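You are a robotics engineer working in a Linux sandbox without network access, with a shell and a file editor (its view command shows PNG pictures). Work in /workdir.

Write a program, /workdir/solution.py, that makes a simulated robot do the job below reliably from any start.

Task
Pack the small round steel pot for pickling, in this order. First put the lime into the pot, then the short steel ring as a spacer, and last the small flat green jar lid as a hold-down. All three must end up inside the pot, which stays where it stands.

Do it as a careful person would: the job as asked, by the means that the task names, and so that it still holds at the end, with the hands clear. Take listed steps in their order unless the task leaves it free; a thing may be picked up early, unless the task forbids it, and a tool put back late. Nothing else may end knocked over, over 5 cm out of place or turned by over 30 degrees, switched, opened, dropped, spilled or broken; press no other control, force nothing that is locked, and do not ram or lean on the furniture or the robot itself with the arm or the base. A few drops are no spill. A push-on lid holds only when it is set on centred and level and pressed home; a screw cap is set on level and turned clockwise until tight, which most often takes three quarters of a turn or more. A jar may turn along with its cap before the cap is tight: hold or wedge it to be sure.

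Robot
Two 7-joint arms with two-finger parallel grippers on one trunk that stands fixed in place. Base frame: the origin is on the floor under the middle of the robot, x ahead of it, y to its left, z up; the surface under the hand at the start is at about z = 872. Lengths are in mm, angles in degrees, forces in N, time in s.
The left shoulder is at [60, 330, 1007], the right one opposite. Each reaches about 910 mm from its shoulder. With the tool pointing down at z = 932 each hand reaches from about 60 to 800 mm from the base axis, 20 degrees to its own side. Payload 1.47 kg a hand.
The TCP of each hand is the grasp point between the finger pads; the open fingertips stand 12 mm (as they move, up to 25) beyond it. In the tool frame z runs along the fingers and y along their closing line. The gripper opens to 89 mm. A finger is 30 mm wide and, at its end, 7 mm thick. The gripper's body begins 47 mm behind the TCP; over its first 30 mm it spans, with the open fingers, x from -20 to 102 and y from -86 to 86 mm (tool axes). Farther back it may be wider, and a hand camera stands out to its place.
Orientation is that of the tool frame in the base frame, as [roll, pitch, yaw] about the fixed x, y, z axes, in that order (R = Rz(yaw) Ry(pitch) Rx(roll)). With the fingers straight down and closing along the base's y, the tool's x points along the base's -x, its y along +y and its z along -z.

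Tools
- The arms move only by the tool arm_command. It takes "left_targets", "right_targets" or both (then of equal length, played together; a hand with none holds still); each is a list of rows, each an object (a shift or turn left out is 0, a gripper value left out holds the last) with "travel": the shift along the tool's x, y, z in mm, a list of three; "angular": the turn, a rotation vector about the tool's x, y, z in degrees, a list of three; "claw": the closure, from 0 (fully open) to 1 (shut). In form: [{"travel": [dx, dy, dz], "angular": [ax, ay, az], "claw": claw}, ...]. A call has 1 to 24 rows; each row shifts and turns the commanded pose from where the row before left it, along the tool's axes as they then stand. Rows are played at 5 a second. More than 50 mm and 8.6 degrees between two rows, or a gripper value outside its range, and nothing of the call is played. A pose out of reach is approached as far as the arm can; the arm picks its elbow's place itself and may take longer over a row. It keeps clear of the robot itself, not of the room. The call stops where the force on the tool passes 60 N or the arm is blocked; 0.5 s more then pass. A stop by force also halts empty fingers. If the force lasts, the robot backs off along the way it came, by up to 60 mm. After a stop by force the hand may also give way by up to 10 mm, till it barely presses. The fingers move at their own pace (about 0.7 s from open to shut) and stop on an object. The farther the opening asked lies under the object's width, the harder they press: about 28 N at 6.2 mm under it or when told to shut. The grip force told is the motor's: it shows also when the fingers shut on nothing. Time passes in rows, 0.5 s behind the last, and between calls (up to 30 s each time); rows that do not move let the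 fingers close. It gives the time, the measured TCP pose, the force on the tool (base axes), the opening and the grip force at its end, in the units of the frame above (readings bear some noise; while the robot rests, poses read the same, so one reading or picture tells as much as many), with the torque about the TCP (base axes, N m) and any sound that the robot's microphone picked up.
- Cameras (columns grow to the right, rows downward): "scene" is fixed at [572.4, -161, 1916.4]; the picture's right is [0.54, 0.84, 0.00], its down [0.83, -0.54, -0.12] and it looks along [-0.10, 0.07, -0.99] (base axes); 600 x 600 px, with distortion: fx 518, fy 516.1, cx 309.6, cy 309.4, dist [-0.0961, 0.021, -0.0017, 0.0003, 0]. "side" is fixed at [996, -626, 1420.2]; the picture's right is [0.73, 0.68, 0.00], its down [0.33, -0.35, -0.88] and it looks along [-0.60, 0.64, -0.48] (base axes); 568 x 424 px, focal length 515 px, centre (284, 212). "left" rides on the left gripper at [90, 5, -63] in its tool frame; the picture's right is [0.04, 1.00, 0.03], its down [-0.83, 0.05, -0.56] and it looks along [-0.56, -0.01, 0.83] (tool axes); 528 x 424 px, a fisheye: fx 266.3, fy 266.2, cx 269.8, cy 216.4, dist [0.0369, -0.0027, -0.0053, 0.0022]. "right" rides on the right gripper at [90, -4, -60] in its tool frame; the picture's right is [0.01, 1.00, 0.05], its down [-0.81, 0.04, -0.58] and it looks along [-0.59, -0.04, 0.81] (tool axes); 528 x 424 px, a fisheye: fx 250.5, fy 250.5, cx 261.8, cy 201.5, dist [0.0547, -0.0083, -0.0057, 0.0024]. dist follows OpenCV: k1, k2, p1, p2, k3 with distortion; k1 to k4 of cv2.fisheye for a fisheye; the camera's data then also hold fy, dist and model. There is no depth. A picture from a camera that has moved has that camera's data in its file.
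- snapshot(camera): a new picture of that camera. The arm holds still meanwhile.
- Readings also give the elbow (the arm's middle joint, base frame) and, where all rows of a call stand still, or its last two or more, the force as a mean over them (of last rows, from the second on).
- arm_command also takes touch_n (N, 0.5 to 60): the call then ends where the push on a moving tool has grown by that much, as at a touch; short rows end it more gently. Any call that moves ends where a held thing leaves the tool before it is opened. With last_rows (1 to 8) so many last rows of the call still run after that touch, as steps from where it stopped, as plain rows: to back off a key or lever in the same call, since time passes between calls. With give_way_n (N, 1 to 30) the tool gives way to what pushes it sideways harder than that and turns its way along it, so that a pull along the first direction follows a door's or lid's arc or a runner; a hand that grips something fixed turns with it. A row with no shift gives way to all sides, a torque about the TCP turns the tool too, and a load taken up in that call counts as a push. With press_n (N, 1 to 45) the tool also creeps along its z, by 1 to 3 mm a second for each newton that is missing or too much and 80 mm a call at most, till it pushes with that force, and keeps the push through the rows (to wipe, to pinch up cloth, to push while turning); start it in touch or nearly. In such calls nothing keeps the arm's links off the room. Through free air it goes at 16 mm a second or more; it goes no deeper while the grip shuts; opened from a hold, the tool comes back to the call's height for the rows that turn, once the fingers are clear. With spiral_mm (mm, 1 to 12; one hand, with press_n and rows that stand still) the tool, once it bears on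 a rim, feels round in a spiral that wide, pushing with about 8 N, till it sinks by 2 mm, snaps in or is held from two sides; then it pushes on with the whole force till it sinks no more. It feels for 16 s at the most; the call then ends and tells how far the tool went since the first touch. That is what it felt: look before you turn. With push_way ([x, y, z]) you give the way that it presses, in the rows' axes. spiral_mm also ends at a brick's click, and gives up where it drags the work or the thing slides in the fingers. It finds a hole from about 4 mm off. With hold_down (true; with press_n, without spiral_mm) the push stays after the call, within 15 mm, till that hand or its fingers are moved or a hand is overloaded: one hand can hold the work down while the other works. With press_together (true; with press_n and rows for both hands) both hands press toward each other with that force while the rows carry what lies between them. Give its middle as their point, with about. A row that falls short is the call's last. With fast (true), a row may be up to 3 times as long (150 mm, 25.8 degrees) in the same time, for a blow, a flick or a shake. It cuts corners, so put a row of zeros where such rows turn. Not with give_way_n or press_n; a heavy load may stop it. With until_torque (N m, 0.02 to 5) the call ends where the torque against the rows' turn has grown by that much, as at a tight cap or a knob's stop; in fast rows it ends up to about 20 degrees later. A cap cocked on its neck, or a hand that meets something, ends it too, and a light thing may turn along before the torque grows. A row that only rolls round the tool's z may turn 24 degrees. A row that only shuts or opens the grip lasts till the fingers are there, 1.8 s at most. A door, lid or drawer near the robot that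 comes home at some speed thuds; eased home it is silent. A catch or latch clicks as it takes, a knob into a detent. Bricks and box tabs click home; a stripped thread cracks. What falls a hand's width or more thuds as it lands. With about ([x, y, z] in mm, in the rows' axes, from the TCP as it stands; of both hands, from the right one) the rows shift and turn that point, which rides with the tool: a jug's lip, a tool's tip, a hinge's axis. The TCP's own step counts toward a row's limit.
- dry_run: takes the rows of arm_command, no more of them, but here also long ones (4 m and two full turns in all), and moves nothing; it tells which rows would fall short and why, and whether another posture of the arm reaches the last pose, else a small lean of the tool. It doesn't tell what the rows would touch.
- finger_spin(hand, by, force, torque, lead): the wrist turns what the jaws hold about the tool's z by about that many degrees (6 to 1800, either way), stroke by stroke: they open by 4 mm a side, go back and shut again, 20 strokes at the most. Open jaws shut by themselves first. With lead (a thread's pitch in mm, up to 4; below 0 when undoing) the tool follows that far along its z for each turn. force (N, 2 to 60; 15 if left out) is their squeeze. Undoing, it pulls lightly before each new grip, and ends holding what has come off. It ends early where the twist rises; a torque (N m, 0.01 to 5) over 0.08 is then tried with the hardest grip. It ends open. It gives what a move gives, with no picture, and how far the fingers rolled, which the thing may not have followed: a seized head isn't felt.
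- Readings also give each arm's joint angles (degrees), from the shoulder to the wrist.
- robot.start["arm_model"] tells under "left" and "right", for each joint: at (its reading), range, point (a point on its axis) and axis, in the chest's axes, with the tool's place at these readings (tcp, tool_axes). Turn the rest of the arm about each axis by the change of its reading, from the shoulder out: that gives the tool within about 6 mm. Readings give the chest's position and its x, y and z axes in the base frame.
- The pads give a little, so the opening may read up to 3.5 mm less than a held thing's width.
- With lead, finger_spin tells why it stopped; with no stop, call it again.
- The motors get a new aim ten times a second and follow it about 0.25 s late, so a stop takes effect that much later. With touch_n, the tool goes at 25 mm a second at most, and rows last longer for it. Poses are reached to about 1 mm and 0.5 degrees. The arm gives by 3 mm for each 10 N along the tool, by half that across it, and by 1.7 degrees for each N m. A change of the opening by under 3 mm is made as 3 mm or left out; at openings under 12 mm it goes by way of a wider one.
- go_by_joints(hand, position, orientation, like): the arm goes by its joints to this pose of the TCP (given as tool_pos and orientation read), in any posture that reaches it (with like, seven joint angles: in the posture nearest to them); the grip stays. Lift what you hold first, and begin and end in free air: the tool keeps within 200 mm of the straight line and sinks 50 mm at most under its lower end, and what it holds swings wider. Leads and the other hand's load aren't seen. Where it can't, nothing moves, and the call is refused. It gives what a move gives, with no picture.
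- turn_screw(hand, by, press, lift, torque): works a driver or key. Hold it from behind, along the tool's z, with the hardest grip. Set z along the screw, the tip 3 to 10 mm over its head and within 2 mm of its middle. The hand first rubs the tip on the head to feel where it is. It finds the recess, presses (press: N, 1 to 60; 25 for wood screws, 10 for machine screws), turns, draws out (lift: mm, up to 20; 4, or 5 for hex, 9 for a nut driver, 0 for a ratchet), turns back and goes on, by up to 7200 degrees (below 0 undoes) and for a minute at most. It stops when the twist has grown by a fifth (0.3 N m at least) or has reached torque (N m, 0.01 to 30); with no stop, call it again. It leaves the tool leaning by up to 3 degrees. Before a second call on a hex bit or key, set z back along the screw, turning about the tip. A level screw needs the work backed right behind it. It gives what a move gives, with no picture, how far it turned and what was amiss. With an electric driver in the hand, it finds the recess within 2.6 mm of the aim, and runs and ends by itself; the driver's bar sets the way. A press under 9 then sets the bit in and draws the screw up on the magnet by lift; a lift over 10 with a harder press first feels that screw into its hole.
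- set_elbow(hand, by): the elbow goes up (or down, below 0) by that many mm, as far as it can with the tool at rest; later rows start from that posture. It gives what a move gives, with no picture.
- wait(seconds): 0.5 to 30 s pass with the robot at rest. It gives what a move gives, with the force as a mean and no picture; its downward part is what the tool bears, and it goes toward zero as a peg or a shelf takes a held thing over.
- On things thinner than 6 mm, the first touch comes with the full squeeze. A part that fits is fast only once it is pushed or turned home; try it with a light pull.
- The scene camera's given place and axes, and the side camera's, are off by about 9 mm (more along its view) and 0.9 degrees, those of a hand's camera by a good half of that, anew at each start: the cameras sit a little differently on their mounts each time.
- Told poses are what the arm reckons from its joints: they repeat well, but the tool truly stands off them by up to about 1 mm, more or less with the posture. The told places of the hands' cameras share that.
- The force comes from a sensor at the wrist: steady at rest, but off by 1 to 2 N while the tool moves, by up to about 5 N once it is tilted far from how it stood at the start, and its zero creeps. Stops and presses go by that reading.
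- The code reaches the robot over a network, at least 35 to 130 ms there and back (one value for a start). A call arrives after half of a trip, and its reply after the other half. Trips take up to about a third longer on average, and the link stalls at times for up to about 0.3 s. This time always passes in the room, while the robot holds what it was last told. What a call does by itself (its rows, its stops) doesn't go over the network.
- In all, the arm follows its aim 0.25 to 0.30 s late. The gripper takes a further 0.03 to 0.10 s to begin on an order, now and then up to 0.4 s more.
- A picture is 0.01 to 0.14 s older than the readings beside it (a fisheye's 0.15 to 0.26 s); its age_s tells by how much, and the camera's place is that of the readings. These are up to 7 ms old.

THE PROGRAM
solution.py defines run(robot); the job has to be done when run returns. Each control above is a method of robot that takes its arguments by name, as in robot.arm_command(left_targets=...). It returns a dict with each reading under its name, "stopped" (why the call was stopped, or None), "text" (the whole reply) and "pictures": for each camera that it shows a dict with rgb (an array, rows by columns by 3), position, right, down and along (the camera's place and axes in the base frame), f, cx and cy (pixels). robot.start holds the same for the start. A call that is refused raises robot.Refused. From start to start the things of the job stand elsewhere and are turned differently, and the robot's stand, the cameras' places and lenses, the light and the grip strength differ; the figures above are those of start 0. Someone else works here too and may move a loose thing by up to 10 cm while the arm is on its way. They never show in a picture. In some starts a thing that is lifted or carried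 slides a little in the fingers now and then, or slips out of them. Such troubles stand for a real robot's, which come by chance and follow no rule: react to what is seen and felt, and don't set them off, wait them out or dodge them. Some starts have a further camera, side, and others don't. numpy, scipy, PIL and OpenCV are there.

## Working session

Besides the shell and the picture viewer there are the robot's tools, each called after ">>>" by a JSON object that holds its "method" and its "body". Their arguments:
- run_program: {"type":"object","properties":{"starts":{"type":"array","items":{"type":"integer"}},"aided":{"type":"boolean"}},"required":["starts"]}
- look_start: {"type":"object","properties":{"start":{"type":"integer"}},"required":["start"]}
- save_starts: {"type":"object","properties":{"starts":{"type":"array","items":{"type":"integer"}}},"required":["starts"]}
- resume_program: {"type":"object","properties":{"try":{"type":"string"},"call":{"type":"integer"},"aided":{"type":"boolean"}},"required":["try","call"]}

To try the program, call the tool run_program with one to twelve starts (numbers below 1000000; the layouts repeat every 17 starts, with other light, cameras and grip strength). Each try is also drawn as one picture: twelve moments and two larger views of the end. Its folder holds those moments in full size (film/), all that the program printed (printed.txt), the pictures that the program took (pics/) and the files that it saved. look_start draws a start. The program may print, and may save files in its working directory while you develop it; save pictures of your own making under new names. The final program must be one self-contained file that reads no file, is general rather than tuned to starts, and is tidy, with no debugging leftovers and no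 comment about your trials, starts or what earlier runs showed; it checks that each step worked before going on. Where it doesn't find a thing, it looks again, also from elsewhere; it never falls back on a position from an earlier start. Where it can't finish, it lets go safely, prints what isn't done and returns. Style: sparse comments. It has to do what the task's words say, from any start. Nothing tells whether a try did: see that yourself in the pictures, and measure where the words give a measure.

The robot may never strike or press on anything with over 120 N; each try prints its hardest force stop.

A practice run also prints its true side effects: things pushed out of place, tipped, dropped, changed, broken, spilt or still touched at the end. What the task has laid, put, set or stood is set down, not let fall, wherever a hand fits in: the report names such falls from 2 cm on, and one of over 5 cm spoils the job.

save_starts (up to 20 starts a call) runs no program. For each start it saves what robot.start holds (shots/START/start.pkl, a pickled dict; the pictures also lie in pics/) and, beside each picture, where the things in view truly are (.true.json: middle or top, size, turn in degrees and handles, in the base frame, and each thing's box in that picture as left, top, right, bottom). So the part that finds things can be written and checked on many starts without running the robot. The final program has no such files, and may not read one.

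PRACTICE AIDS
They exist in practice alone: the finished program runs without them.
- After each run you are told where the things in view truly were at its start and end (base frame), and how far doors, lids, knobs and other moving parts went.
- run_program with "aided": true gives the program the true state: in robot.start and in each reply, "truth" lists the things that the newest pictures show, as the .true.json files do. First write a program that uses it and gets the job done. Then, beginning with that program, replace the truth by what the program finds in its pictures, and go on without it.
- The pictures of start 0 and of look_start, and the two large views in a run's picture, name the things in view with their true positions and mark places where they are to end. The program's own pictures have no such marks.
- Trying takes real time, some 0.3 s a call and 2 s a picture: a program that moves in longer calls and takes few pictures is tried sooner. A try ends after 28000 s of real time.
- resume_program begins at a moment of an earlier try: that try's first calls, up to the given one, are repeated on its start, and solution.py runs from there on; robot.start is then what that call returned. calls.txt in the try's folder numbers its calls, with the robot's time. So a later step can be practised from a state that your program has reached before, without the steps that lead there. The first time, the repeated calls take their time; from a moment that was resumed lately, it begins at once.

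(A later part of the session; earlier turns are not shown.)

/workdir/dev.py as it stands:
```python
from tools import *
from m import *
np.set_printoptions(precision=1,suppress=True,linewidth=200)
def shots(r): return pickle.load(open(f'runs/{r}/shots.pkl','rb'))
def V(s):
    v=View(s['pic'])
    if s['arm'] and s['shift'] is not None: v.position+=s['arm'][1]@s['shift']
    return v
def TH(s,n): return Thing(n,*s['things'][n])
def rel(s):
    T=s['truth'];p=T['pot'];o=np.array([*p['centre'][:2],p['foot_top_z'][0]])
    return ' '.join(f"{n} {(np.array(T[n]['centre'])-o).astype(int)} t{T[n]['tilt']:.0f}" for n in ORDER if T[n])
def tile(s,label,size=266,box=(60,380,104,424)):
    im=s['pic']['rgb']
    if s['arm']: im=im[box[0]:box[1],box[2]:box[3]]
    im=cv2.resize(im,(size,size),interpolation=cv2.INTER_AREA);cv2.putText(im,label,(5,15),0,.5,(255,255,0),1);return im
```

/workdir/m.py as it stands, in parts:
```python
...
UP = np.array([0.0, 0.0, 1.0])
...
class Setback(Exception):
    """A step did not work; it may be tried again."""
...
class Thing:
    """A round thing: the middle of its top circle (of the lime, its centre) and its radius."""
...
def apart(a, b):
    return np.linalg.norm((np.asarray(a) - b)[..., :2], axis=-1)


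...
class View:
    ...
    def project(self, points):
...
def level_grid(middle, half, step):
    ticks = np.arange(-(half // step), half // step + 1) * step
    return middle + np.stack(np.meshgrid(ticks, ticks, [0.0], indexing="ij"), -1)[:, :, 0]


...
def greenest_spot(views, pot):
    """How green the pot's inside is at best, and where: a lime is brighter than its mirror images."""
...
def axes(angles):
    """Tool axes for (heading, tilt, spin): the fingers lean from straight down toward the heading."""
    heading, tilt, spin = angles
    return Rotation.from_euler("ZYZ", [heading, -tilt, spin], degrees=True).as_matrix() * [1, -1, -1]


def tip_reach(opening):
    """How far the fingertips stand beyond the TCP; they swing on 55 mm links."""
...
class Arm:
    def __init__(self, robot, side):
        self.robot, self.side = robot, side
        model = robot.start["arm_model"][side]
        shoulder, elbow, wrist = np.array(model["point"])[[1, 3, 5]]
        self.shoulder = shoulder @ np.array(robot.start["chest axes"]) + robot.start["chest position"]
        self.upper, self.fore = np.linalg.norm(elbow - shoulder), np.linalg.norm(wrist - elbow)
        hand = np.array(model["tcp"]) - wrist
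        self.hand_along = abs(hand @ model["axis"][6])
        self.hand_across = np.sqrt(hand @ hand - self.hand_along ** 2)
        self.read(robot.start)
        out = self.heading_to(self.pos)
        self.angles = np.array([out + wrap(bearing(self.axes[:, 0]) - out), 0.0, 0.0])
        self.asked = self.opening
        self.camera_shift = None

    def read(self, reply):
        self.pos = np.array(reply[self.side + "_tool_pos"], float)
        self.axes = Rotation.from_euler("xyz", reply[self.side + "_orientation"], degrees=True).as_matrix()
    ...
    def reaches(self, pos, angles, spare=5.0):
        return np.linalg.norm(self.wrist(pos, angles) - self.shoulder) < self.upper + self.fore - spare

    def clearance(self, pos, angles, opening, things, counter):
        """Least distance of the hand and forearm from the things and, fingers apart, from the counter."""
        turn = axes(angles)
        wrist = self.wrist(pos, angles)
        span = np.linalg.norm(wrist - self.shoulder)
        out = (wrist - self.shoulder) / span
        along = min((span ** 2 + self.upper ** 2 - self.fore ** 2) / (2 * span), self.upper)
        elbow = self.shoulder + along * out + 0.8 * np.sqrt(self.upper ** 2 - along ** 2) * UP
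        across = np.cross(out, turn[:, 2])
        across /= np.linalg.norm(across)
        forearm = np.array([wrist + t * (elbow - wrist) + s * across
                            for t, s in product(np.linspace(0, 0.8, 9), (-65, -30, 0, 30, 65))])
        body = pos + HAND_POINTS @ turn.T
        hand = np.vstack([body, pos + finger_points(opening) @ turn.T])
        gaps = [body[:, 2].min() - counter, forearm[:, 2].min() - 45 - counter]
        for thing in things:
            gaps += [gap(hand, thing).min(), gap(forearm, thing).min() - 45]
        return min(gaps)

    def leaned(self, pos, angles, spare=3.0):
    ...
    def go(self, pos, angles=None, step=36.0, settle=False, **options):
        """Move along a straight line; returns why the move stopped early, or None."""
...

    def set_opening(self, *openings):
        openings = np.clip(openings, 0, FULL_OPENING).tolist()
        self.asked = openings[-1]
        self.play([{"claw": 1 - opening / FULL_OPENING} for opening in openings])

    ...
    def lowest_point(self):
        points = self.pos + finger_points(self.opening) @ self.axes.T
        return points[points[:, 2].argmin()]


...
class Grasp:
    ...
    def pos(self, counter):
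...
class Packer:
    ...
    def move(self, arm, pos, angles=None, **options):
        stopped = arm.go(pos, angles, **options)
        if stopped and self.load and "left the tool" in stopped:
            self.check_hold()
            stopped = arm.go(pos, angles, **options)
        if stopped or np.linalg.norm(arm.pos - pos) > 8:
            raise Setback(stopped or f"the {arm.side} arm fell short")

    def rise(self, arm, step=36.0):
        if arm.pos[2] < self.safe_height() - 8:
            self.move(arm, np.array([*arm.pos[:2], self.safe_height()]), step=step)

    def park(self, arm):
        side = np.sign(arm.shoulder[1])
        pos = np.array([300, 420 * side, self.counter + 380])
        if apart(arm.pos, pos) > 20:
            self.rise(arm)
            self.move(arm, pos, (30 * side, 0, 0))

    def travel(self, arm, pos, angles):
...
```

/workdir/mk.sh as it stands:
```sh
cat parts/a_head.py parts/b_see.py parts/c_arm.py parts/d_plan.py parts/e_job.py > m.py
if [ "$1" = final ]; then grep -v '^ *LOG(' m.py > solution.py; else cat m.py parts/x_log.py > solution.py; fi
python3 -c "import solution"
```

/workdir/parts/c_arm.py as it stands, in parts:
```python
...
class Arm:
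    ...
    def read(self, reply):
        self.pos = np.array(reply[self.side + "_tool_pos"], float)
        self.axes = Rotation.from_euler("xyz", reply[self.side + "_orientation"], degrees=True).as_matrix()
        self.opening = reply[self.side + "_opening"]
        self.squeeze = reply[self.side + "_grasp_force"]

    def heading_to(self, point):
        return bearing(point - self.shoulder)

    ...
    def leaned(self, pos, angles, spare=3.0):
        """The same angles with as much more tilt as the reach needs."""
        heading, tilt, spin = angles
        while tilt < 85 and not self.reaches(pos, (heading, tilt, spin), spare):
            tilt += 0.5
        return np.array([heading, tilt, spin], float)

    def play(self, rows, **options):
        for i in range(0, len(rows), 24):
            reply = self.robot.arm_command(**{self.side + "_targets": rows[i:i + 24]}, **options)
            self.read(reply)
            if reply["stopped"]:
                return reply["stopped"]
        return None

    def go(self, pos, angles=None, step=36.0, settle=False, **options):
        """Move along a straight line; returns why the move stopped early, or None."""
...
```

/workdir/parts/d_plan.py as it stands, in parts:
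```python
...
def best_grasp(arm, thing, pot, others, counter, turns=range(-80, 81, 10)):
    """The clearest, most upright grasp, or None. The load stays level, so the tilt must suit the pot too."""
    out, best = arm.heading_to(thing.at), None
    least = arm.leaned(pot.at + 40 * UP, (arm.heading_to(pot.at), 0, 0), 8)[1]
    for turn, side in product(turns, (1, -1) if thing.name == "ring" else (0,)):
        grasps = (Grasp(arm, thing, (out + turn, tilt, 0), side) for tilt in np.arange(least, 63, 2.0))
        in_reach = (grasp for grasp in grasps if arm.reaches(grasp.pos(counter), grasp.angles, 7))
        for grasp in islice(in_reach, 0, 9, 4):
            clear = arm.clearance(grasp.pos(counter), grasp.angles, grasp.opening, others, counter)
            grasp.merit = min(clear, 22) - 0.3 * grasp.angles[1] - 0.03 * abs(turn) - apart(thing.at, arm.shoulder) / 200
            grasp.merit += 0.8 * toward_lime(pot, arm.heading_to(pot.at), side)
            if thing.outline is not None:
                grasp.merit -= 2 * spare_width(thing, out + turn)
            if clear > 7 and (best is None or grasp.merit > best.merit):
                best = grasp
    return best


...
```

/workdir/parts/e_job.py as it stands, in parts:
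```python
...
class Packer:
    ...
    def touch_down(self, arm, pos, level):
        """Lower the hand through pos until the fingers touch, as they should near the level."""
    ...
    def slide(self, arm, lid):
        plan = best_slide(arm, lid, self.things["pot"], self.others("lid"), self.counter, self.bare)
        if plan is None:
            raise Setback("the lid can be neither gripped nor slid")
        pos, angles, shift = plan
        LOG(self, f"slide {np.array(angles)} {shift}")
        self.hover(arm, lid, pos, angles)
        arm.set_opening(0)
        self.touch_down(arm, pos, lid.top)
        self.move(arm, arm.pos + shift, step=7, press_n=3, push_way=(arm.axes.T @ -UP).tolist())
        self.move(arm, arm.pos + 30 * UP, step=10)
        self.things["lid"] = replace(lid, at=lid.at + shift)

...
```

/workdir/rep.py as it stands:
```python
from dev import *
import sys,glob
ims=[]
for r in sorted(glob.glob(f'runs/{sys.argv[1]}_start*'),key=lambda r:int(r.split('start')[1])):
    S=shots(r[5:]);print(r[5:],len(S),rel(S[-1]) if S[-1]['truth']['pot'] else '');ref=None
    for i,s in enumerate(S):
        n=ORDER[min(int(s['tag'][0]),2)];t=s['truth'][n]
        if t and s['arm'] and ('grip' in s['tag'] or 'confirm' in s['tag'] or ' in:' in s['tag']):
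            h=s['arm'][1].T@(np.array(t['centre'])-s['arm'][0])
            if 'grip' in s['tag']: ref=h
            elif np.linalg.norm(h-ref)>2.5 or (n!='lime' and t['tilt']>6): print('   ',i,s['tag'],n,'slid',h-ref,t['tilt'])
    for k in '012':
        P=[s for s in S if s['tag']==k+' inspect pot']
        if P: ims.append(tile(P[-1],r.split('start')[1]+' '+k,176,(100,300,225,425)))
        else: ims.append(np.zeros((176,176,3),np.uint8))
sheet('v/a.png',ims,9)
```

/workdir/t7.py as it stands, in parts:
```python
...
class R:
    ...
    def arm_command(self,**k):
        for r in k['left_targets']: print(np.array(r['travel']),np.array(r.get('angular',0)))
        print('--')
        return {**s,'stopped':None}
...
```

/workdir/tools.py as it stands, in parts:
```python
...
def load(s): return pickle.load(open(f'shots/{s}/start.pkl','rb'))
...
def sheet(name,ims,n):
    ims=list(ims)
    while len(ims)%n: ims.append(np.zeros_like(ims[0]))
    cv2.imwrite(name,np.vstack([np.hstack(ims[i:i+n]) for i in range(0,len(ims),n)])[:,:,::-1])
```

```bash
cd /workdir && python3 - <<'E'
import re
p='parts/c_arm.py';s=open(p).read()
s=s.replace('''        self.camera_shift = None

    def read''','''        self.camera_shift = None
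        self.margin = 0.0  # grows when the arm is blocked, so that the same move isn't planned again

    def read''')
s=s.replace("        return min(gaps)\n","        return min(gaps) - self.margin\n")
s=s.replace('''        heading, tilt, spin = angles
        while tilt < 85 and not self.reaches(pos, (heading, tilt, spin), spare):
            tilt += 0.5
        return np.array([heading, tilt, spin], float)
''','''        heading, least, spin = angles
        tilts = (tilt for tilt in np.arange(least, 85, 0.5) if self.reaches(pos, (heading, tilt, spin), spare))
        return np.array([heading, next(tilts, least), spin], float)
''')
s=s.replace('''    def set_opening(self''','''    def fold(self, pos, angles):
        """Go by the joints into an untwisted posture; in straight moves the elbow wanders."""
        orientation = Rotation.from_matrix(axes(angles)).as_euler("xyz", degrees=True)
        reply = self.robot.go_by_joints(hand=self.side, position=pos.tolist(), orientation=orientation.tolist(),
                                        like=[-20, -20, 0, 75, 0, 125, 10])
        self.read(reply)
        self.angles = np.array(angles, float)
        return reply["stopped"]

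    def set_opening(self''')
open(p,'w').write(s)
p='parts/e_job.py';s=open(p).read()
s=s.replace('''        pos = np.array([300, 420 * side, self.counter + 380])
        if apart(arm.pos, pos) > 20:
            self.rise(arm)
            self.move(arm, pos, (30 * side, 0, 0))
''','''        pos, angles = np.array([300, 420 * side, self.counter + 380]), (30 * side, 0, 0)
        if apart(arm.pos, pos) > 20:
            self.rise(arm)
            try:
                stopped = arm.fold(pos, angles)
            except self.robot.Refused:
                stopped = arm.go(pos, angles)
            if stopped:
                raise Setback(stopped)
''')
open(p,'w').write(s)
E
sh mk.sh; grep -n "leaned" m.py
```

```text
457:    def leaned(self, pos, angles, spare=3.0):
482:            aim = axes(self.leaned(to, first + share * (angles - first)))
492:        self.angles = self.leaned(self.pos, first + done * (angles - first))
570:    least = arm.leaned(pot.at + 40 * UP, (arm.heading_to(pot.at), 0, 0), 8)[1]
597:    least = arm.leaned(lid.at - 30 * unit(out), (out, 16, 0))[1]
```

```bash
cd /workdir && python3 - <<'E'
p='parts/c_arm.py';s=open(p).read()
s=s.replace('''            if reply["stopped"]:
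                return reply["stopped"]
''','''            if reply["stopped"]:
                if "blocked" in reply["stopped"]:
                    self.margin += 10
                return reply["stopped"]
''')
open(p,'w').write(s)
p='parts/d_plan.py';s=open(p).read()
s=s.replace('''    least = arm.leaned(pot.at + 40 * UP, (arm.heading_to(pot.at), 0, 0), 8)[1]
''','''    tilts = [tilt for tilt in range(0, 63, 2) if arm.reaches(pot.at + 40 * UP, (arm.heading_to(pot.at), tilt, 0), 8)]
''')
s=s.replace("for tilt in np.arange(least, 63, 2.0))","for tilt in tilts)")
open(p,'w').write(s)
E
sh mk.sh
```

```text
(no output)
```

>>> {"method": "run_program", "body": {"starts": [111,113,116,117,118,119]}}

```text
start 111: the program ran to its end; ended at 198 s after 118 calls; force stops 0; side effects: none; picture: runs/020_start111/film.png
truly, at the start (base frame, mm): lime middle [456.0, -313.0, 992.0], turned -137.0 degrees; steel grease pot middle [799.0, -66.0, 1016.0], turned 71.0 degrees; biscuit ring middle [685.0, -18.0, 985.0], turned 178.0 degrees; jar lid middle [936.0, -243.0, 975.0], turned 92.0 degrees; soap pump middle [632.0, 232.0, 1146.0], slid to -0.0 (shut 0.0, open 17.0); hand soap dispenser middle [620.0, 235.0, 1041.0], turned 97.0 degrees; dishwasher program dial middle [403.0, -130.0, 849.0], turned to 0.0 degrees (shut 0.0, open 240.0)
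truly, at the end (base frame, mm): lime middle [803.0, -60.0, 996.0], turned -70.0 degrees; steel grease pot middle [798.0, -66.0, 1016.0], turned 71.0 degrees; biscuit ring middle [783.0, -65.0, 1008.0], turned 163.0 degrees; jar lid middle [771.0, -75.0, 1028.0], turned 101.0 degrees; waffle maker plug middle [454.0, 555.0, 1060.0], turned 94.0 degrees; soap pump middle [632.0, 232.0, 1146.0], slid to -0.0 (shut 0.0, open 17.0); waffle maker cord middle [540.0, 534.0, 982.0]
truly, parts that move: soap pump slides from 0 (shut) to 17 (open) mm: -0 at the start, -0 to -0 on the way, -0 at the end; dishwasher program dial turns from 0 (shut) to 240 (open) degrees: 0 at the start, 0 to 0 on the way, 0 at the end; disposal button slides from 0 (shut) to 5 (open) mm: -0 at the start, -0 to -0 on the way, -0 at the end

start 113: the program ran to its end; ended at 220 s after 124 calls; force stops 0; side effects: none; picture: runs/020_start113/film.png
truly, at the start (base frame, mm): lime middle [556.0, 48.0, 875.0], turned 83.0 degrees; steel grease pot middle [579.0, -61.0, 897.0], turned -90.0 degrees; biscuit ring middle [418.0, 112.0, 870.0], turned 47.0 degrees; jar lid middle [847.0, 0.0, 861.0], turned 88.0 degrees
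truly, at the end (base frame, mm): lime middle [579.0, -78.0, 881.0], turned 0.0 degrees; steel grease pot middle [579.0, -61.0, 897.0], turned -90.0 degrees; biscuit ring middle [583.0, -47.0, 886.0], turned -18.0 degrees; jar lid middle [565.0, -73.0, 909.0], turned 98.0 degrees; soap pump middle [634.0, 554.0, 1009.0], slid to -0.0 (shut 0.0, open 15.0)
truly, parts that move: soap pump slides from 0 (shut) to 15 (open) mm: -0 at the start, -0 to -0 on the way, -0 at the end; dishwasher program dial turns from 0 (shut) to 240 (open) degrees: 0 at the start, 0 to 0 on the way, 0 at the end; disposal button slides from 0 (shut) to 5 (open) mm: -0 at the start, -0 to -0 on the way, -0 at the end

start 116: the program ran to its end; ended at 498 s after 262 calls; force stops 0; side effects: none; picture: runs/020_start116/film.png
truly, at the start (base frame, mm): lime middle [692.0, -486.0, 1006.0], turned 138.0 degrees; steel grease pot middle [798.0, -335.0, 1031.0], turned 16.0 degrees; biscuit ring middle [859.0, -221.0, 1000.0], turned -172.0 degrees; jar lid middle [931.0, -300.0, 989.0], turned 90.0 degrees; dishwasher program dial middle [422.0, -94.0, 864.0], turned to 0.0 degrees (shut 0.0, open 240.0)
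truly, at the end (base frame, mm): lime middle [807.0, -333.0, 1010.0], turned 166.0 degrees; steel grease pot middle [795.0, -331.0, 1031.0], turned 15.0 degrees; biscuit ring middle [803.0, -336.0, 1029.0], turned -152.0 degrees; jar lid middle [930.0, -300.0, 989.0], turned 90.0 degrees; soap pump middle [644.0, 324.0, 1159.0], slid to -0.0 (shut 0.0, open 17.0); waffle maker plug middle [569.0, 573.0, 1074.0], turned 85.0 degrees; hand soap dispenser middle [632.0, 322.0, 1056.0], turned 119.0 degrees
truly, parts that move: dishwasher program dial turns from 0 (shut) to 240 (open) degrees: 0 at the start, 0 to 0 on the way, 0 at the end; soap pump slides from 0 (shut) to 17 (open) mm: -0 at the start, -0 to -0 on the way, -0 at the end; disposal button slides from 0 (shut) to 5 (open) mm: -0 at the start, -0 to -0 on the way, -0 at the end; dishwasher start button slides from 0 (shut) to 2 (open) mm: -0 at the start, -0 to -0 on the way, -0 at the end
Setback: there is no room to grip the lid
Setback: there is no room to grip the lid
Setback: there is no room to grip the lid
Setback: there is no room to grip the lid
Setback: there is no room to grip the lid
Setback: there is no room to grip the lid
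Not in the pot: lid

start 117: the program ran to its end; ended at 215 s after 119 calls; force stops 0; side effects: none; picture: runs/020_start117/film.png
truly, at the start (base frame, mm): lime middle [351.0, -50.0, 879.0], turned 49.0 degrees; steel grease pot middle [589.0, -40.0, 901.0], turned -140.0 degrees; biscuit ring middle [701.0, 102.0, 873.0], turned -70.0 degrees; jar lid middle [788.0, 6.0, 864.0], turned 99.0 degrees; soap pump middle [475.0, 421.0, 1015.0], slid to -0.0 (shut 0.0, open 15.0)
truly, at the end (base frame, mm): lime middle [587.0, -48.0, 883.0], turned 83.0 degrees; steel grease pot middle [588.0, -40.0, 901.0], turned -140.0 degrees; biscuit ring middle [583.0, -46.0, 899.0], turned -86.0 degrees; jar lid middle [574.0, -32.0, 917.0], turned 92.0 degrees; soap pump middle [475.0, 421.0, 1015.0], slid to -0.0 (shut 0.0, open 15.0); hand soap dispenser middle [466.0, 427.0, 923.0], turned 75.0 degrees; waffle maker plug middle [377.0, 724.0, 940.0], turned 92.0 degrees
truly, parts that move: soap pump slides from 0 (shut) to 15 (open) mm: -0 at the start, -0 to -0 on the way, -0 at the end; disposal button slides from 0 (shut) to 5 (open) mm: -0 at the start, -0 to -0 on the way, -0 at the end; salad spinner crank turns from 0 (shut) to 360 (open) degrees: -0 at the start, -0 to -0 on the way, -0 at the end; salad spinner basket turns from 0 (shut) to 360 (open) degrees: -0 at the start, -0 to -0 on the way, -0 at the end

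start 118: the program ran to its end; ended at 318 s after 173 calls; force stops 0; side effects: none; picture: runs/020_start118/film.png
truly, at the start (base frame, mm): lime middle [525.0, -228.0, 978.0], turned -158.0 degrees; steel grease pot middle [732.0, -30.0, 1002.0], turned 88.0 degrees; biscuit ring middle [759.0, 83.0, 972.0], turned 113.0 degrees; jar lid middle [890.0, -34.0, 962.0], turned 89.0 degrees; soap pump middle [547.0, 491.0, 1129.0], slid to -0.0 (shut 0.0, open 17.0); dishwasher program dial middle [373.0, 134.0, 838.0], turned to 0.0 degrees (shut 0.0, open 240.0); hand soap dispenser middle [536.0, 496.0, 1027.0], turned 84.0 degrees
truly, at the end (base frame, mm): lime middle [729.0, -46.0, 984.0], turned -165.0 degrees; steel grease pot middle [731.0, -31.0, 1002.0], turned 91.0 degrees; biscuit ring middle [728.0, -31.0, 994.0], turned 122.0 degrees; jar lid middle [731.0, -8.0, 999.0], turned 30.0 degrees; soap pump middle [547.0, 491.0, 1129.0], slid to -0.0 (shut 0.0, open 17.0); hand soap dispenser middle [536.0, 496.0, 1027.0], turned 84.0 degrees
truly, parts that move: soap pump slides from 0 (shut) to 17 (open) mm: -0 at the start, -0 to -0 on the way, -0 at the end; dishwasher program dial turns from 0 (shut) to 240 (open) degrees: 0 at the start, 0 to 0 on the way, 0 at the end; disposal button slides from 0 (shut) to 5 (open) mm: -0 at the start, -0 to -0 on the way, -0 at the end
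Setback: there is no room to grip the lid

start 119: the program ran to its end; ended at 209 s after 122 calls; force stops 0; side effects: none; picture: runs/020_start119/film.png
truly, at the start (base frame, mm): lime middle [364.0, -243.0, 892.0], turned -124.0 degrees; steel grease pot middle [614.0, -190.0, 914.0], turned -153.0 degrees; biscuit ring middle [698.0, 124.0, 887.0], turned 166.0 degrees; jar lid middle [782.0, -72.0, 878.0], turned 75.0 degrees; soap pump middle [431.0, 401.0, 1029.0], slid to -0.0 (shut 0.0, open 15.0)
truly, at the end (base frame, mm): lime middle [610.0, -204.0, 897.0], turned 152.0 degrees; steel grease pot middle [613.0, -191.0, 914.0], turned -153.0 degrees; biscuit ring middle [611.0, -195.0, 906.0], turned 146.0 degrees; jar lid middle [613.0, -173.0, 911.0], turned 38.0 degrees; soap pump middle [431.0, 401.0, 1029.0], slid to -0.0 (shut 0.0, open 15.0); hand soap dispenser middle [420.0, 404.0, 937.0], turned 92.0 degrees; waffle maker plug middle [353.0, 642.0, 953.0], turned 93.0 degrees; waffle maker cord middle [429.0, 622.0, 884.0]
truly, parts that move: soap pump slides from 0 (shut) to 15 (open) mm: -0 at the start, -0 to -0 on the way, -0 at the end; disposal button slides from 0 (shut) to 5 (open) mm: -0 at the start, -0 to -0 on the way, -0 at the end; salad spinner crank turns from 0 (shut) to 360 (open) degrees: 0 at the start, 0 to 0 on the way, 0 at the end; salad spinner basket turns from 0 (shut) to 360 (open) degrees: -0 at the start, -0 to -0 on the way, -0 at the end; waffle maker lid turns from 0 (shut) to 100 (open) degrees: -0 at the start, -0 to -0 on the way, -0 at the end
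```

```bash
cd /workdir && cat runs/020_start116/log.txt runs/020_start118/log.txt; sed -n 55,100p runs/020_start116/arm.txt; python3 rep.py 020
```

```text
9 lime right turn -20 tilt 26 merit 10
10 grip 50.8 8.6
12 lime in: width 50.8 squeeze 9.1 short -1.1 aside [7. 0.] lime [-44. -44.] tip 31.4 None
18 ring right turn 0 tilt 30 merit 11
19 grip 9.2 28.0
21 ring in: width 8.8 squeeze 28.2 short 0.8 aside [ 8. -7.] lime [ 6. -3.] tip 34.3 None
24 changed 0.39
27 slide [-32.9  61.5   0. ] [-134.4  134.4    0. ]
28 touch 0.9
38 slide [-32.9  60.5   0. ] [-134.4  134.4    0. ]
39 touch 1.5
49 slide [-32.9  60.5   0. ] [-134.4  134.4    0. ]
50 touch 0.6
60 slide [-32.9  61.5   0. ] [-134.4  134.4    0. ]
61 touch 0.9
71 slide [-32.9  60.5   0. ] [-116.7  116.7    0. ]
72 touch 0.5
82 slide [-32.9  60.5   0. ] [-134.4  134.4    0. ]
83 touch 0.2
9 lime right turn 10 tilt 22 merit 12
10 grip 50.0 8.5
12 lime in: width 49.6 squeeze 7.3 short 0.0 aside [5. 2.] lime [-43. -43.] tip 34.1 None
20 ring left turn 0 tilt 28 merit 17
21 grip 9.5 28.4
23 ring in: width 9.5 squeeze 28.3 short 2.0 aside [ -2. -10.] lime [-4. -8.] tip 28.5 None
26 changed 0.58
31 slide [44.6 56.5  0. ] [ -82.5 -142.9    0. ]
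32 touch -0.4
42 slide [53.8 57.5  0. ] [ -82.5 -142.9    0. ]
43 touch -0.3
48 lid right turn 50 tilt 60 merit -8
49 touch -0.7
49 grip 66.6 17.2
51 held lid 0.93 [-1.  0.  3.]
51 lid in: width 66.6 squeeze 16.4 short -0.1 aside [0. 0.] lime [-3.  5.] tip 0.2 None
54 changed 0.37
131 r [ 783 -320 1142] e [ 277 -367 1207] [-15  38  23  46   0  70 -29] 0.0 19.7 
132 r [ 783 -319 1142] e [ 277 -367 1207] [-15  38  23  46   0  70 -29] 88.8 0.0 
135 r [ 767 -376 1154] e [ 247 -359 1237] [-12  29  13  57  -6  65  -1] 88.8 0.1 
137 r [ 766 -289 1153] e [ 251 -330 1235] [ -3  30  12  56 -10  66   7] 88.8 0.1 
141 r [ 300 -420 1358] e [  57 -330 1305] [-19 -10   0  54   0 136   9] 88.8 0.0 
147 r [ 849 -371 1173] e [ 271 -360 1214] [-11  35  13  56  -5  40  -3] 88.8 0.1 
149 r [ 844 -229 1173] e [ 272 -309 1215] [  3  35   7  56 -13  41  11] 88.8 0.1 
155 r [ 915 -269 1142] e [ 331 -257 1107] [ 20  61 -32  32 -41  38  73] 88.8 0.0 
160 r [ 915 -269 1061] e [ 338 -263 1089] [ 17  64 -23  31 -33  43  65] 88.8 0.0 
161 r [ 915 -269 1062] e [ 338 -263 1089] [ 17  64 -23  31 -33  43  65] 0.0 22.0 
164 r [ 915 -269 1023] e [ 333 -254 1096] [ 20  63 -27  40 -37  37  72] 0.0 22.5 
166 r [ 915 -268 1015] e [ 331 -251 1100] [ 21  62 -28  42 -38  35  74] 0.0 22.4 row 9 (right hand): the force on the tool changed by as much as was a
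171 r [ 800 -154 1012] e [ 240 -178 1188] [ 47  43 -37  77 -50  37  94] 0.0 22.9 
173 r [ 782 -134 1011] e [ 226 -172 1197] [ 51  42 -38  80 -51  39  96] 0.0 22.7 
174 r [ 782 -135 1041] e [ 221 -180 1206] [ 51  39 -37  79 -50  40  93] 0.0 22.8 
175 r [ 782 -135 1041] e [ 221 -180 1206] [ 51  39 -37  79 -50  40  93] 88.8 0.0 
177 r [ 781 -135 1143] e [ 218 -195 1219] [ 48  35 -34  69 -45  49  79] 88.8 0.0 
181 r [ 774 -242 1188] e [ 243 -306 1240] [ 8 28 -3 56  6 61 -8] 88.8 0.0 
183 r [ 742 -102 1189] e [ 234 -265 1238] [21 28 -3 55 -2 62  7] 88.8 0.1 
186 r [ 300 -420 1357] e [  57 -328 1305] [-21 -10   0  54   0 135   9] 88.8 0.0 
191 r [ 849 -373 1171] e [ 270 -358 1215] [-10  35  11  56  -3  40  -4] 88.8 0.1 
193 r [ 844 -229 1174] e [ 273 -306 1214] [  5  35   5  55 -11  41  11] 88.8 0.1 
196 r [ 299 -420 1358] e [  59 -328 1305] [-21 -10   0  54   0 136   9] 88.8 0.1 
201 r [ 764 -372 1155] e [ 245 -353 1238] [-10  28   9  58  -4  65  -1] 88.8 0.1 
203 r [ 763 -288 1154] e [ 244 -328 1241] [-2 28  9 59 -7 64  6] 88.8 0.0 
208 r [ 849 -373 1173] e [ 271 -359 1214] [-10  36  11  55  -3  41  -4] 88.8 0.1 
210 r [ 844 -228 1173] e [ 271 -305 1215] [  5  35   5  56 -12  41  11] 88.8 0.0 
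215 r [ 915 -269 1143] e [ 329 -255 1111] [ 21  60 -33  34 -39  37  73] 88.8 0.1 
220 r [ 915 -269 1060] e [ 339 -262 1086] [ 18  65 -25  30 -31  43  65] 88.8 0.1 
221 r [ 915 -269 1060] e [ 339 -262 1086] [ 18  65 -25  30 -31  43  65] 0.0 19.9 
224 r [ 915 -269 1022] e [ 332 -252 1099] [ 21  63 -28  41 -35  36  72] 0.0 20.1 
226 r [ 915 -268 1016] e [ 332 -250 1094] [ 21  63 -29  41 -35  36  73] 0.0 22.1 row 8 (right hand): the force on the tool changed by as much as was a
231 r [ 800 -155 1012] e [ 237 -175 1189] [ 49  44 -39  78 -49  35  94] 0.0 20.2 
233 r [ 781 -136 1012] e [ 222 -169 1197] [ 53  42 -40  81 -50  37  96] 0.0 19.7 
234 r [ 781 -135 1041] e [ 221 -175 1204] [ 52  40 -39  79 -48  40  92] 0.0 20.4 
235 r [ 781 -135 1041] e [ 221 -175 1204] [ 52  40 -39  79 -48  40  92] 88.8 0.0 
237 r [ 780 -136 1143] e [ 215 -192 1220] [ 50  35 -37  70 -43  47  80] 88.8 0.1 
240 r [ 774 -242 1189] e [ 245 -305 1238] [ 8 28 -4 55  6 62 -8] 88.8 0.0 
243 r [ 743 -102 1188] e [ 235 -263 1238] [22 28 -4 55 -1 62  6] 88.8 0.2 
246 r [ 300 -420 1358] e [  58 -328 1305] [-21 -10   0  54   0 135   9] 88.8 0.2 
251 r [ 849 -373 1170] e [ 271 -358 1215] [-10  35  11  56  -3  40  -5] 88.8 0.1 
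253 r [ 845 -229 1173] e [ 272 -305 1213] [  5  35   5  55 -11  41  11] 88.8 0.1 
257 r [ 299 -419 1358] e [  58 -329 1304] [-20 -10   0  54   0 136   9] 88.8 0.0 
262 r [ 764 -373 1153] e [ 245 -353 1239] [-9 28  9 58 -3 65 -2] 88.8 0.1 
264 r [ 764 -287 1155] e [ 245 -326 1239] [-1 28  8 58 -7 65  7] 88.8 0.1 
268 r [ 849 -373 1173] e [ 273 -357 1213] [-10  36  10  55  -2  41  -5] 88.8 0.0 
020_start111 33 
020_start113 37 
020_start116 88 
020_start117 35 
020_start118 54 
020_start119 37 
```

View /workdir/v/a.png

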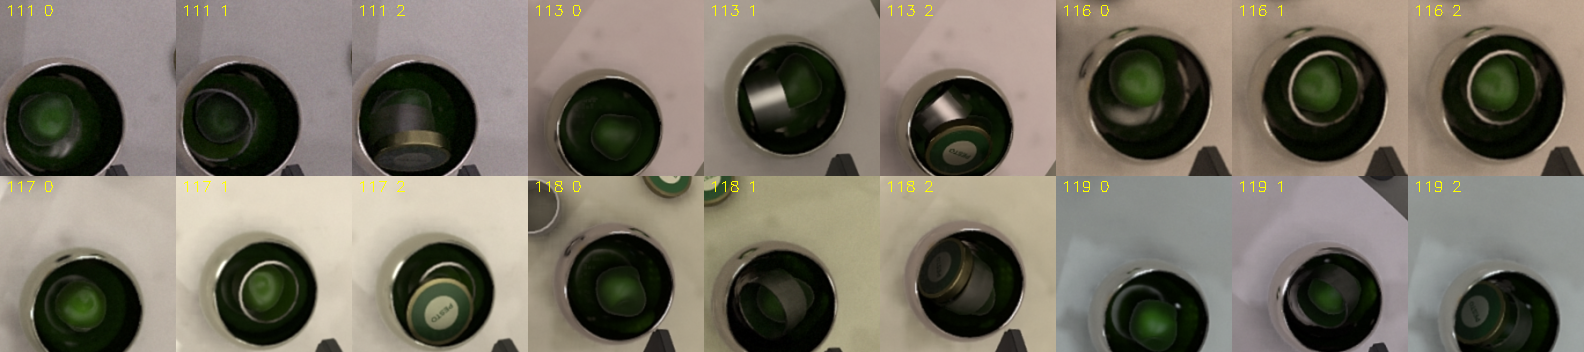

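```bash
cd /workdir && grep -nE ' (16[0-9]|17[0-5])\.' runs/020_start116/calls.txt; grep -n -A8 "force on the tool changed" runs/020_start118/arm.txt | cut -c1-110 | head -50; cat parts/x_pre.py | head -40
cat > parts/x_exp.py <<'E'

def run(robot):
    np.set_printoptions(precision=1, suppress=True)
    arm=Arm(robot,'right')
    def show(r): 
        arm.read(r);print(round(r['t'],1),arm.pos,round(arm.lowest_point()[2],1),r['right_wrist_force'],(r['stopped'] or '')[:30])
    show(robot.start)
    show(robot.wait(seconds=0.5))
    def rows(v,n): return [{'travel':(arm.axes.T@np.array(v,float)).tolist()}]*n
    show(robot.arm_command(right_targets=rows([0,0,-1.5],12),touch_n=2.5))
    show(robot.wait(seconds=0.5))
    for i in range(6):
        r=robot.arm_command(right_targets=rows([-5,5,0],1 if i<4 else 6),press_n=3,push_way=(arm.axes.T@-UP).tolist());show(r)
        if i==0: print(r['text'])
    r=robot.snapshot(camera='right');print([t['centre'] for t in r['truth'] if t['name']=='jar lid'])
E
cat m.py parts/x_exp.py > solution.py
```

```text
89:89 160.0 s snapshot
90:90 161.4 s arm_command
91:91 163.6 s arm_command
92:92 166.0 s arm_command
93:93 171.4 s arm_command
94:94 172.8 s arm_command
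95:95 174.0 s arm_command
96:96 175.4 s arm_command
70:183 r [889 -64 992] e [ 347 -309 1078] [ -3  69  46  43  -6  25 -43] 0.0 22.1 row 9 (right hand): the force
71-188 r [ 807 -205  992] e [ 281 -459 1159] [-40  54  63  90  -2  13 -53] 0.0 19.8 
72-190 r [ 807 -205 1022] e [ 275 -455 1170] [-41  51  63  88  -2  16 -51] 0.0 19.9 
73-191 r [ 807 -205 1022] e [ 275 -455 1170] [-41  51  63  88  -2  16 -51] 88.7 0.1 
74-193 r [ 807 -205 1120] e [ 261 -434 1199] [-39  44  64  79   0  27 -46] 88.7 0.0 
75-196 r [ 787 -255 1165] e [ 257 -350 1228] [-14  32  32  57 -17  59   1] 88.7 0.1 
76-198 r [ 759 -114 1165] e [ 255 -300 1229] [  1  32  29  56 -24  60  15] 88.7 0.1 
77-201 r [ 299 -420 1337] e [  29 -317 1302] [-21 -16   0  66   0 130   8] 88.7 0.0 
78-207 r [ 834 -141 1152] e [ 284 -305 1202] [  1  39  21  53 -12  42   0] 88.7 0.1 
--
89:244 r [875 -60 992] e [ 349 -318 1074] [ -6  70  53  42  -2  32 -55] 0.0 22.4 row 9 (right hand): the force
90-249 r [ 790 -201  991] e [ 277 -474 1147] [-44  57  67  89   2  22 -66] 0.0 22.8 
91-250 r [ 791 -202 1021] e [ 273 -470 1160] [-44  54  68  87   3  25 -64] 0.0 23.6 
92-252 r [ 791 -202 1021] e [ 273 -470 1160] [-44  54  68  87   3  24 -64] 88.7 0.2 
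93-253 r [ 791 -202 1118] e [ 262 -448 1190] [-42  47  68  78   4  34 -57] 88.7 0.1 
94-257 r [ 785 -268 1166] e [ 265 -349 1220] [-12  35  31  51 -18  65   1] 88.7 0.0 
95-259 r [ 758 -127 1166] e [ 260 -300 1226] [  1  33  28  53 -23  64  15] 88.7 0.3 
96-262 r [ 301 -420 1336] e [  31 -319 1303] [-20 -16   0  65   0 130   9] 88.7 0.0 
97-268 r [ 821 -185 1163] e [ 282 -312 1204] [  0  38  19  48 -11  53  -1] 88.7 0.1 
--
103:285 r [ 850 -106  976] e [ 349 -354 1075] [-13  70  55  43   4  47 -71] 83.6 0.1 row 10 (right hand): the 
104-286 r [ 850 -106  979] e [ 349 -354 1076] [-13  70  55  43   4  47 -71] 83.6 0.1 
105-287 r [ 850 -106  980] e [ 349 -353 1075] [-13  70  55  43   4  47 -71] 71.7 0.0 
106-288 r [ 850 -106  979] e [ 349 -354 1075] [-13  70  55  43   4  47 -71] 68.7 0.1 
107-290 r [ 850 -106  979] e [ 349 -354 1075] [-13  70  55  43   4  47 -71] 66.6 17.5 
108-290 r [ 850 -106  979] e [ 349 -354 1075] [-13  70  55  43   4  47 -71] 66.6 17.2 
109-293 r [ 850 -105 1019] e [ 348 -338 1080] [-10  69  54  35   4  53 -68] 66.6 17.1 
110-295 r [ 850 -105 1118] e [ 343 -342 1095] [-11  67  61  33  11  52 -71] 66.6 17.5 
111-298 r [ 636  -73 1117] e [ 104 -306 1300] [-18   0  43 124   6  -3  -6] 66.6 16.4 
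import pickle
SHOTS=[]
N={'lime':'lime','pot':'steel grease pot','ring':'biscuit ring','lid':'jar lid'}
def run(robot):
    T={t['name']:t for t in robot.start['truth']}
    arms={s:Arm(robot,s) for s in ('left','right')}
    def shot(cam,tag):
        r=robot.snapshot(camera=cam);T.update({t['name']:t for t in r['truth']})
        a=arms.get(cam)
        SHOTS.append(dict(tag=tag,cam=cam,pic=r['pictures'][cam],truth={k:T[v] for k,v in N.items()},arm=a and (a.pos,a.axes,a.opening)))
        pickle.dump(SHOTS,open('shots.pkl','wb'))
    def thing(n):
        t=T[N[n]];c=np.array(t['centre'])
        if n=='lime': return Thing(n,c,t['size'][0]*.46)
        c[2]=t['foot_top_z'][1]
        return Thing(n,c,t['size'][1]*(.405 if n=='pot' else .5))
    z0=T[N['pot']]['foot_top_z'][0];pot=thing('pot')
    def state(tag):
        print(tag,{n:((np.array(T[N[n]]['centre'])-[*pot.at[:2],z0]).tolist(),T[N[n]]['tilt']) for n in N})
    def travel(a,pos,an):
        z=max(pot.top+85,min(pos[2],a.pos[2]))
        if a.pos[2]<z-2: a.go(np.array([*a.pos[:2],z]))
        a.go(np.array([*pos[:2],max(z,pos[2])]),an,settle=True)
        if pos[2]<z: a.go(pos,an,settle=True)
    def view(a,c,tag,d=220,sides=(-55,55),t0=20):
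        h=a.heading_to(c)
        for s in sides:
            for t in range(t0,80,2):
                p=c-axes((h,t,0))@(np.array([90,s,-62])+d*np.array([-.57,0,.82]))
                if a.reaches(p,(h,t,0),15): break
            travel(a,p,(h,t,0));shot(a.side,tag)
    def park(a):
        s=np.sign(a.shoulder[1]);travel(a,np.array([300,s*420,z0+380.]),(s*30,0,0))
    for a in arms.values(): park(a)
```

>>> {"method": "resume_program", "body": {"try": "020_start116", "call": 91, "aided": true}}

```text
start 116: the program ran to its end; ended at 175 s after 10 calls; force stops 0; side effects: none; picture: runs/021_start116/film.png
truly, at the start (base frame, mm): lime middle [692.0, -486.0, 1006.0], turned 138.0 degrees; steel grease pot middle [798.0, -335.0, 1031.0], turned 16.0 degrees; biscuit ring middle [859.0, -221.0, 1000.0], turned -172.0 degrees; jar lid middle [931.0, -300.0, 989.0], turned 90.0 degrees; dishwasher program dial middle [422.0, -94.0, 864.0], turned to 0.0 degrees (shut 0.0, open 240.0)
truly, at the end (base frame, mm): lime middle [807.0, -333.0, 1010.0], turned 166.0 degrees; steel grease pot middle [795.0, -331.0, 1031.0], turned 15.0 degrees; biscuit ring middle [803.0, -336.0, 1029.0], turned -152.0 degrees; jar lid middle [931.0, -301.0, 989.0], turned 90.0 degrees; batter jug middle [884.0, 168.0, 1058.0], turned 66.0 degrees; soap pump middle [644.0, 324.0, 1159.0], slid to -0.0 (shut 0.0, open 17.0); waffle maker plug middle [569.0, 573.0, 1074.0], turned 85.0 degrees; hand soap dispenser middle [632.0, 322.0, 1056.0], turned 119.0 degrees
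truly, parts that move: dishwasher program dial turns from 0 (shut) to 240 (open) degrees: 0 at the start, 0 to 0 on the way, 0 at the end; soap pump slides from 0 (shut) to 17 (open) mm: -0 at the start, -0 to -0 on the way, -0 at the end; disposal button slides from 0 (shut) to 5 (open) mm: -0 at the start, -0 to -0 on the way, -0 at the end; dishwasher start button slides from 0 (shut) to 2 (open) mm: -0 at the start, -0 to -0 on the way, -0 at the end
163.6 [ 915.4 -269.3 1022.9] 999.0 [1.6, -1.3, 2.2] 
164.7 [ 915.2 -269.1 1022.7] 998.8 [2.0, -1.0, 2.4] 
166.9 [ 915.5 -268.8 1015.9] 992.0 [1.8, -0.7, 3.1] stopped in row 8 (right hand):
168.0 [ 915.5 -268.8 1015.9] 992.0 [1.7, -0.7, 2.7] 
168.8 [ 910.5 -264.8 1016. ] 992.1 [1.9, -1.5, 2.6] 
t: 168.8
left_tool_pos: [300.2, 419.6, 1328.2]
left_orientation: [179.8, 0.1, 29.9]
left_wrist_force: [-0.3, 0.3, 0.3]
left_torque: [-0.06, -0.03, 0.0]
left_opening: 88.8
left_grasp_force: 0.1
left_joint angles: [-19.8, -17.8, -0.5, 69.5, 0.0, 128.4, 9.6]
left_elbow: [22.0, 317.0, 1301.8]
right_tool_pos: [910.5, -264.8, 1016.0]
right_orientation: [-179.7, -64.9, -33.5]
right_wrist_force: [1.9, -1.5, 2.6]
right_torque: [0.26, 0.4, -0.01]
right_opening: 0.0
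right_grasp_force: 22.7
right_joint angles: [22.3, 61.7, -28.3, 44.6, -38.3, 36.0, 75.4]
right_elbow: [328.1, -247.0, 1104.9]
right joints allow a turn about the tool's z of: [110.0, -250.0]
chest position: [0.1, -0.2, 1006.9]
chest axes: [[1.0, 0.0, 0.0001], [0.0, 1.0, 0.0001], [-0.0001, -0.0001, 1.0]]
169.6 [ 905.5 -259.7 1015.6] 991.7 [2.0, -1.2, 2.1] 
170.4 [ 900.2 -254.4 1016.5] 992.6 [2.0, -1.5, 2.1] 
171.2 [ 895.5 -249.3 1015.5] 991.6 [2.0, -1.1, 2.3] 
173.0 [ 865.7 -218.8 1013.9] 990.0 [2.1, -1.2, 2.3] 
174.8 [ 835.6 -189.  1012.1] 988.2 [1.8, -1.0, 2.1] 
[[931.0, -301.0, 989.0]]
```

```bash
cd /workdir && python3 - <<'E'
p='parts/c_arm.py';s=open(p).read()
s=s.replace('''        self.squeeze = reply[self.side + "_grasp_force"]
''','''        self.squeeze = reply[self.side + "_grasp_force"]
        self.force = reply[self.side + "_wrist_force"]
''')
open(p,'w').write(s)
p='parts/e_job.py';s=open(p).read()
s=s.replace('''        arm.set_opening(0)
        self.touch_down(arm, pos, lid.top)
        self.move(arm, arm.pos + shift, step=7, press_n=3,''','''        arm.set_opening(0)
        press = max(arm.force[2] + 6, 1)  # a tilted hand reads some force even in free air
        self.touch_down(arm, pos, lid.top)
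        self.move(arm, arm.pos + shift, step=7, press_n=press,''')
open(p,'w').write(s)
E
sh mk.sh; ls start0 start0/pics; python3 -c "
import json
d=json.load(open('shots/0/pics/000_scene.true.json'))
print(d.keys())
for t in d['things']: print(t)
"; python3 -c "
import cv2
im=cv2.imread('start0/pics/000_scene.png');print(im.shape)
cv2.imwrite('v/b.png',cv2.resize(im[230:400,100:600],None,fx=3,fy=3,interpolation=cv2.INTER_CUBIC))"
```

```text
start0:
pics

start0/pics:
000_left.json
000_left.png
000_right.json
000_right.png
000_scene.json
000_scene.png
000_side.json
000_side.png
dict_keys(['time_s', 'things'])
{'name': 'lime', 'centre': [365.0, -244.0, 892.0], 'size': [49.0, 49.0, 46.0], 'yaw': -124.0, 'tilt': 18, 'foot_top_z': [860.0, 925.0], 'box': [206, 293, 230, 316]}
{'name': 'steel grease pot', 'centre': [614.0, -190.0, 914.0], 'size': [106.0, 101.0, 84.0], 'yaw': -153.0, 'tilt': 0, 'foot_top_z': [872.0, 956.0], 'box': [281, 368, 336, 424]}
{'name': 'biscuit ring', 'centre': [698.0, 124.0, 887.0], 'size': [57.0, 54.0, 29.0], 'yaw': 166.0, 'tilt': 0, 'foot_top_z': [872.0, 901.0], 'box': [446, 331, 478, 360]}
{'name': 'jar lid', 'centre': [782.0, -72.0, 878.0], 'size': [61.0, 61.0, 10.0], 'yaw': 75.0, 'tilt': 0, 'foot_top_z': [872.0, 883.0], 'box': [388, 418, 419, 449]}
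{'name': 'soap pump', 'centre': [431.0, 401.0, 1029.0], 'handles': [[420.0, 404.0, 1035.0]], 'moves': 'slides', 'axis': [0.0, 0.0, -1.0], 'now': -0.0, 'shut_open': [0.0, 15.0], 'box': [513, 127, 532, 165]}
(600, 600, 3)
```

View /workdir/v/b.png

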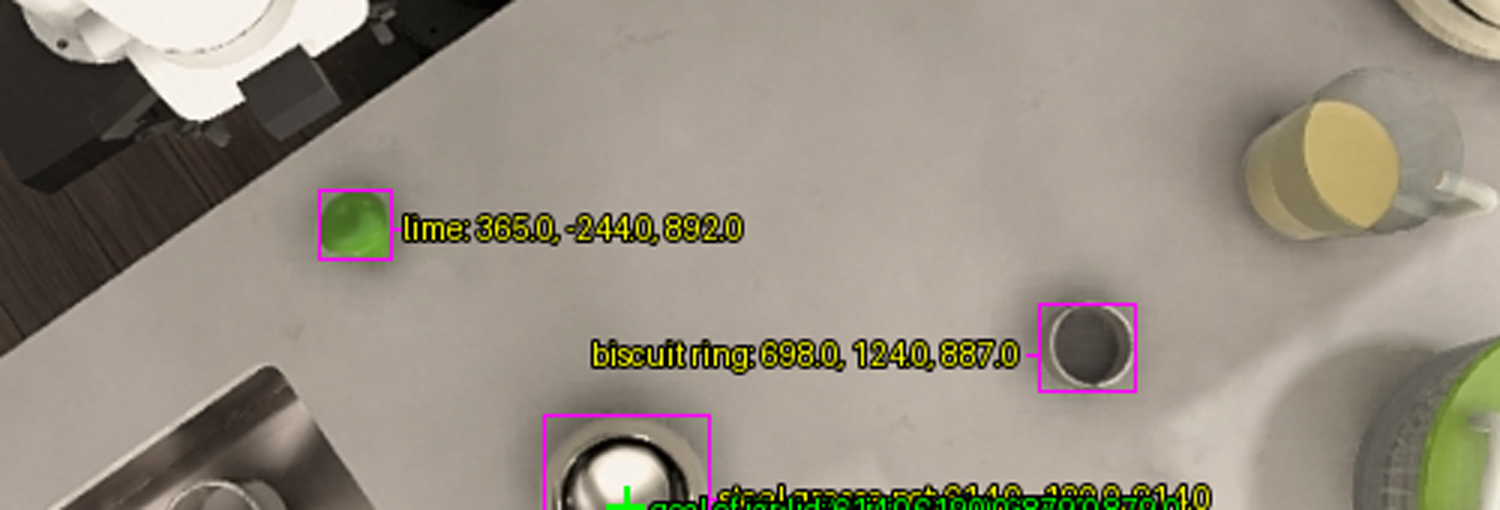

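```bash
cd /workdir && cat > t8.py <<'E'
from dev import *
import glob,os
D=[]
for r in sorted(glob.glob('runs/*_start*')):
    if not os.path.exists(r+'/shots.pkl'): continue
    S=shots(r[5:])
    P=[i for i,s in enumerate(S) if s['tag']=='0 inspect pot']
    if len(P)<4 or 'things' not in S[0]: continue
    i=P[-1];s=S[i]
    if not s['truth']['pot'] or i+1>=len(S): continue
    off=np.array(s['truth']['lime']['centre'])-s['truth']['pot']['centre']
    if np.linalg.norm(off[:2])>30: continue
    pot=TH(S[i+1],'pot')
    D.append((r[5:],S[i-1],S[i],pot.at,pot.radius,s['truth'],S[P[1]]['things']['lime'][1],S[P[1]]['truth']['lime'],S[P[1]]['things']['lime'][0]))
pickle.dump(D,open('v/limes.pkl','wb'))
ims=[]
for r,a,b,at,rad,T,lr,l0,lat in D:
    pot=Thing('pot',at,rad);vs=[V(a),V(b)]
    true=np.array(T['lime']['centre'])
    print(r,'true',(true-at),'tilt',l0['tilt'],T['lime']['tilt'],'est',(greenest_spot(vs,pot)[1]-at)[:2],round(rad,1),round(lr,1),'on counter err',lat-l0['centre'])
    g=level_grid(at-(1.38*rad)*UP,50,.6)
    for v,s in zip(vs,(a,b)):
        px=v.project(g).astype(np.float32);im=cv2.remap(s['pic']['rgb'],px[...,0],px[...,1],cv2.INTER_CUBIC)
        im=(255*(im/255.)**.6).astype(np.uint8)
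        c=(true-g[0,0])[:2]/.6;cv2.circle(im,(int(c[1]),int(c[0])),2,(255,0,0),-1);ims.append(im)
sheet('v/a.png',ims,8)
E
python3 t8.py
```

```text
014_start0 true [ -7.4 -12.4 -59.7] tilt 18 11 est [-6. -9.] 39.4 25.1 on counter err [-4.2  3.5  4.9]
014_start3 true [ 11.1  -9.2 -54.5] tilt 18 42 est [ 5. -6.] 38.7 24.6 on counter err [ 21.1 -12.7   6.8]
014_start7 true [  0.    8.1 -67.6] tilt 11 18 est [-3.  1.] 44.7 29.3 on counter err [-6.2  3.1 12.5]
014_start9 true [  6.8 -14.2 -67.8] tilt 18 71 est [  3. -10.] 44.3 28.5 on counter err [-8.9 -2.9  3.7]
015_start0 true [ -0.3  -6.7 -58.4] tilt 18 18 est [-4. -7.] 39.7 25.0 on counter err [-4.4  3.3  4.3]
015_start1 true [ -9.4  -0.2 -57.3] tilt 18 62 est [-7. -1.] 39.8 24.3 on counter err [12.8 -2.4 -1.5]
015_start12 true [  7.   -3.8 -58. ] tilt 16 71 est [ 0. -4.] 39.1 23.2 on counter err [ 8.4 -2.6  1.4]
015_start14 true [  8.6   9.5 -67.8] tilt 11 18 est [2. 5.] 44.4 28.9 on counter err [-5.  11.8  1.7]
015_start16 true [  7.2   8.5 -65.5] tilt 11 18 est [3. 3.] 43.2 29.3 on counter err [ 10.8   8.8 -11.6]
015_start2 true [-15.8   6.2 -66.1] tilt 18 18 est [-7.  2.] 44.8 27.7 on counter err [-8.9 13.2 -3.1]
015_start3 true [  7.1  -6.3 -58.4] tilt 18 71 est [ 2. -5.] 38.7 24.6 on counter err [ 21.1 -12.7   6.5]
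015_start9 true [ 16.6   7.6 -67.4] tilt 18 20 est [9. 2.] 44.4 28.4 on counter err [-9.1 -2.9  3.5]
016_start1 true [  8.5   9.6 -58.9] tilt 18 11 est [2. 3.] 39.7 24.3 on counter err [12.8 -2.4 -1.5]
016_start11 true [  2.5  -5.1 -57.3] tilt 18 18 est [ 1. -5.] 38.6 24.3 on counter err [ 9.5 11.2 -5.1]
016_start14 true [  9.9  15.8 -64.3] tilt 11 73 est [ 6. 10.] 44.4 28.9 on counter err [-4.9 11.6  1.5]
016_start16 true [ -7.7  -5.3 -65.3] tilt 11 71 est [-4. -4.] 43.3 29.3 on counter err [ 10.8   8.8 -11.7]
016_start2 true [  1.7   0.6 -65.7] tilt 18 18 est [-2. -2.] 44.7 27.7 on counter err [-8.9 13.2 -2.9]
016_start9 true [ -0.4 -15.7 -65.8] tilt 18 52 est [-1. -9.] 44.6 28.4 on counter err [-9.3 -2.7  2.6]
018_start111 true [  0.7 -15.4 -66.8] tilt 11 18 est [ -1. -12.] 44.5 28.4 on counter err [ 9.9 10.6  4.7]
```

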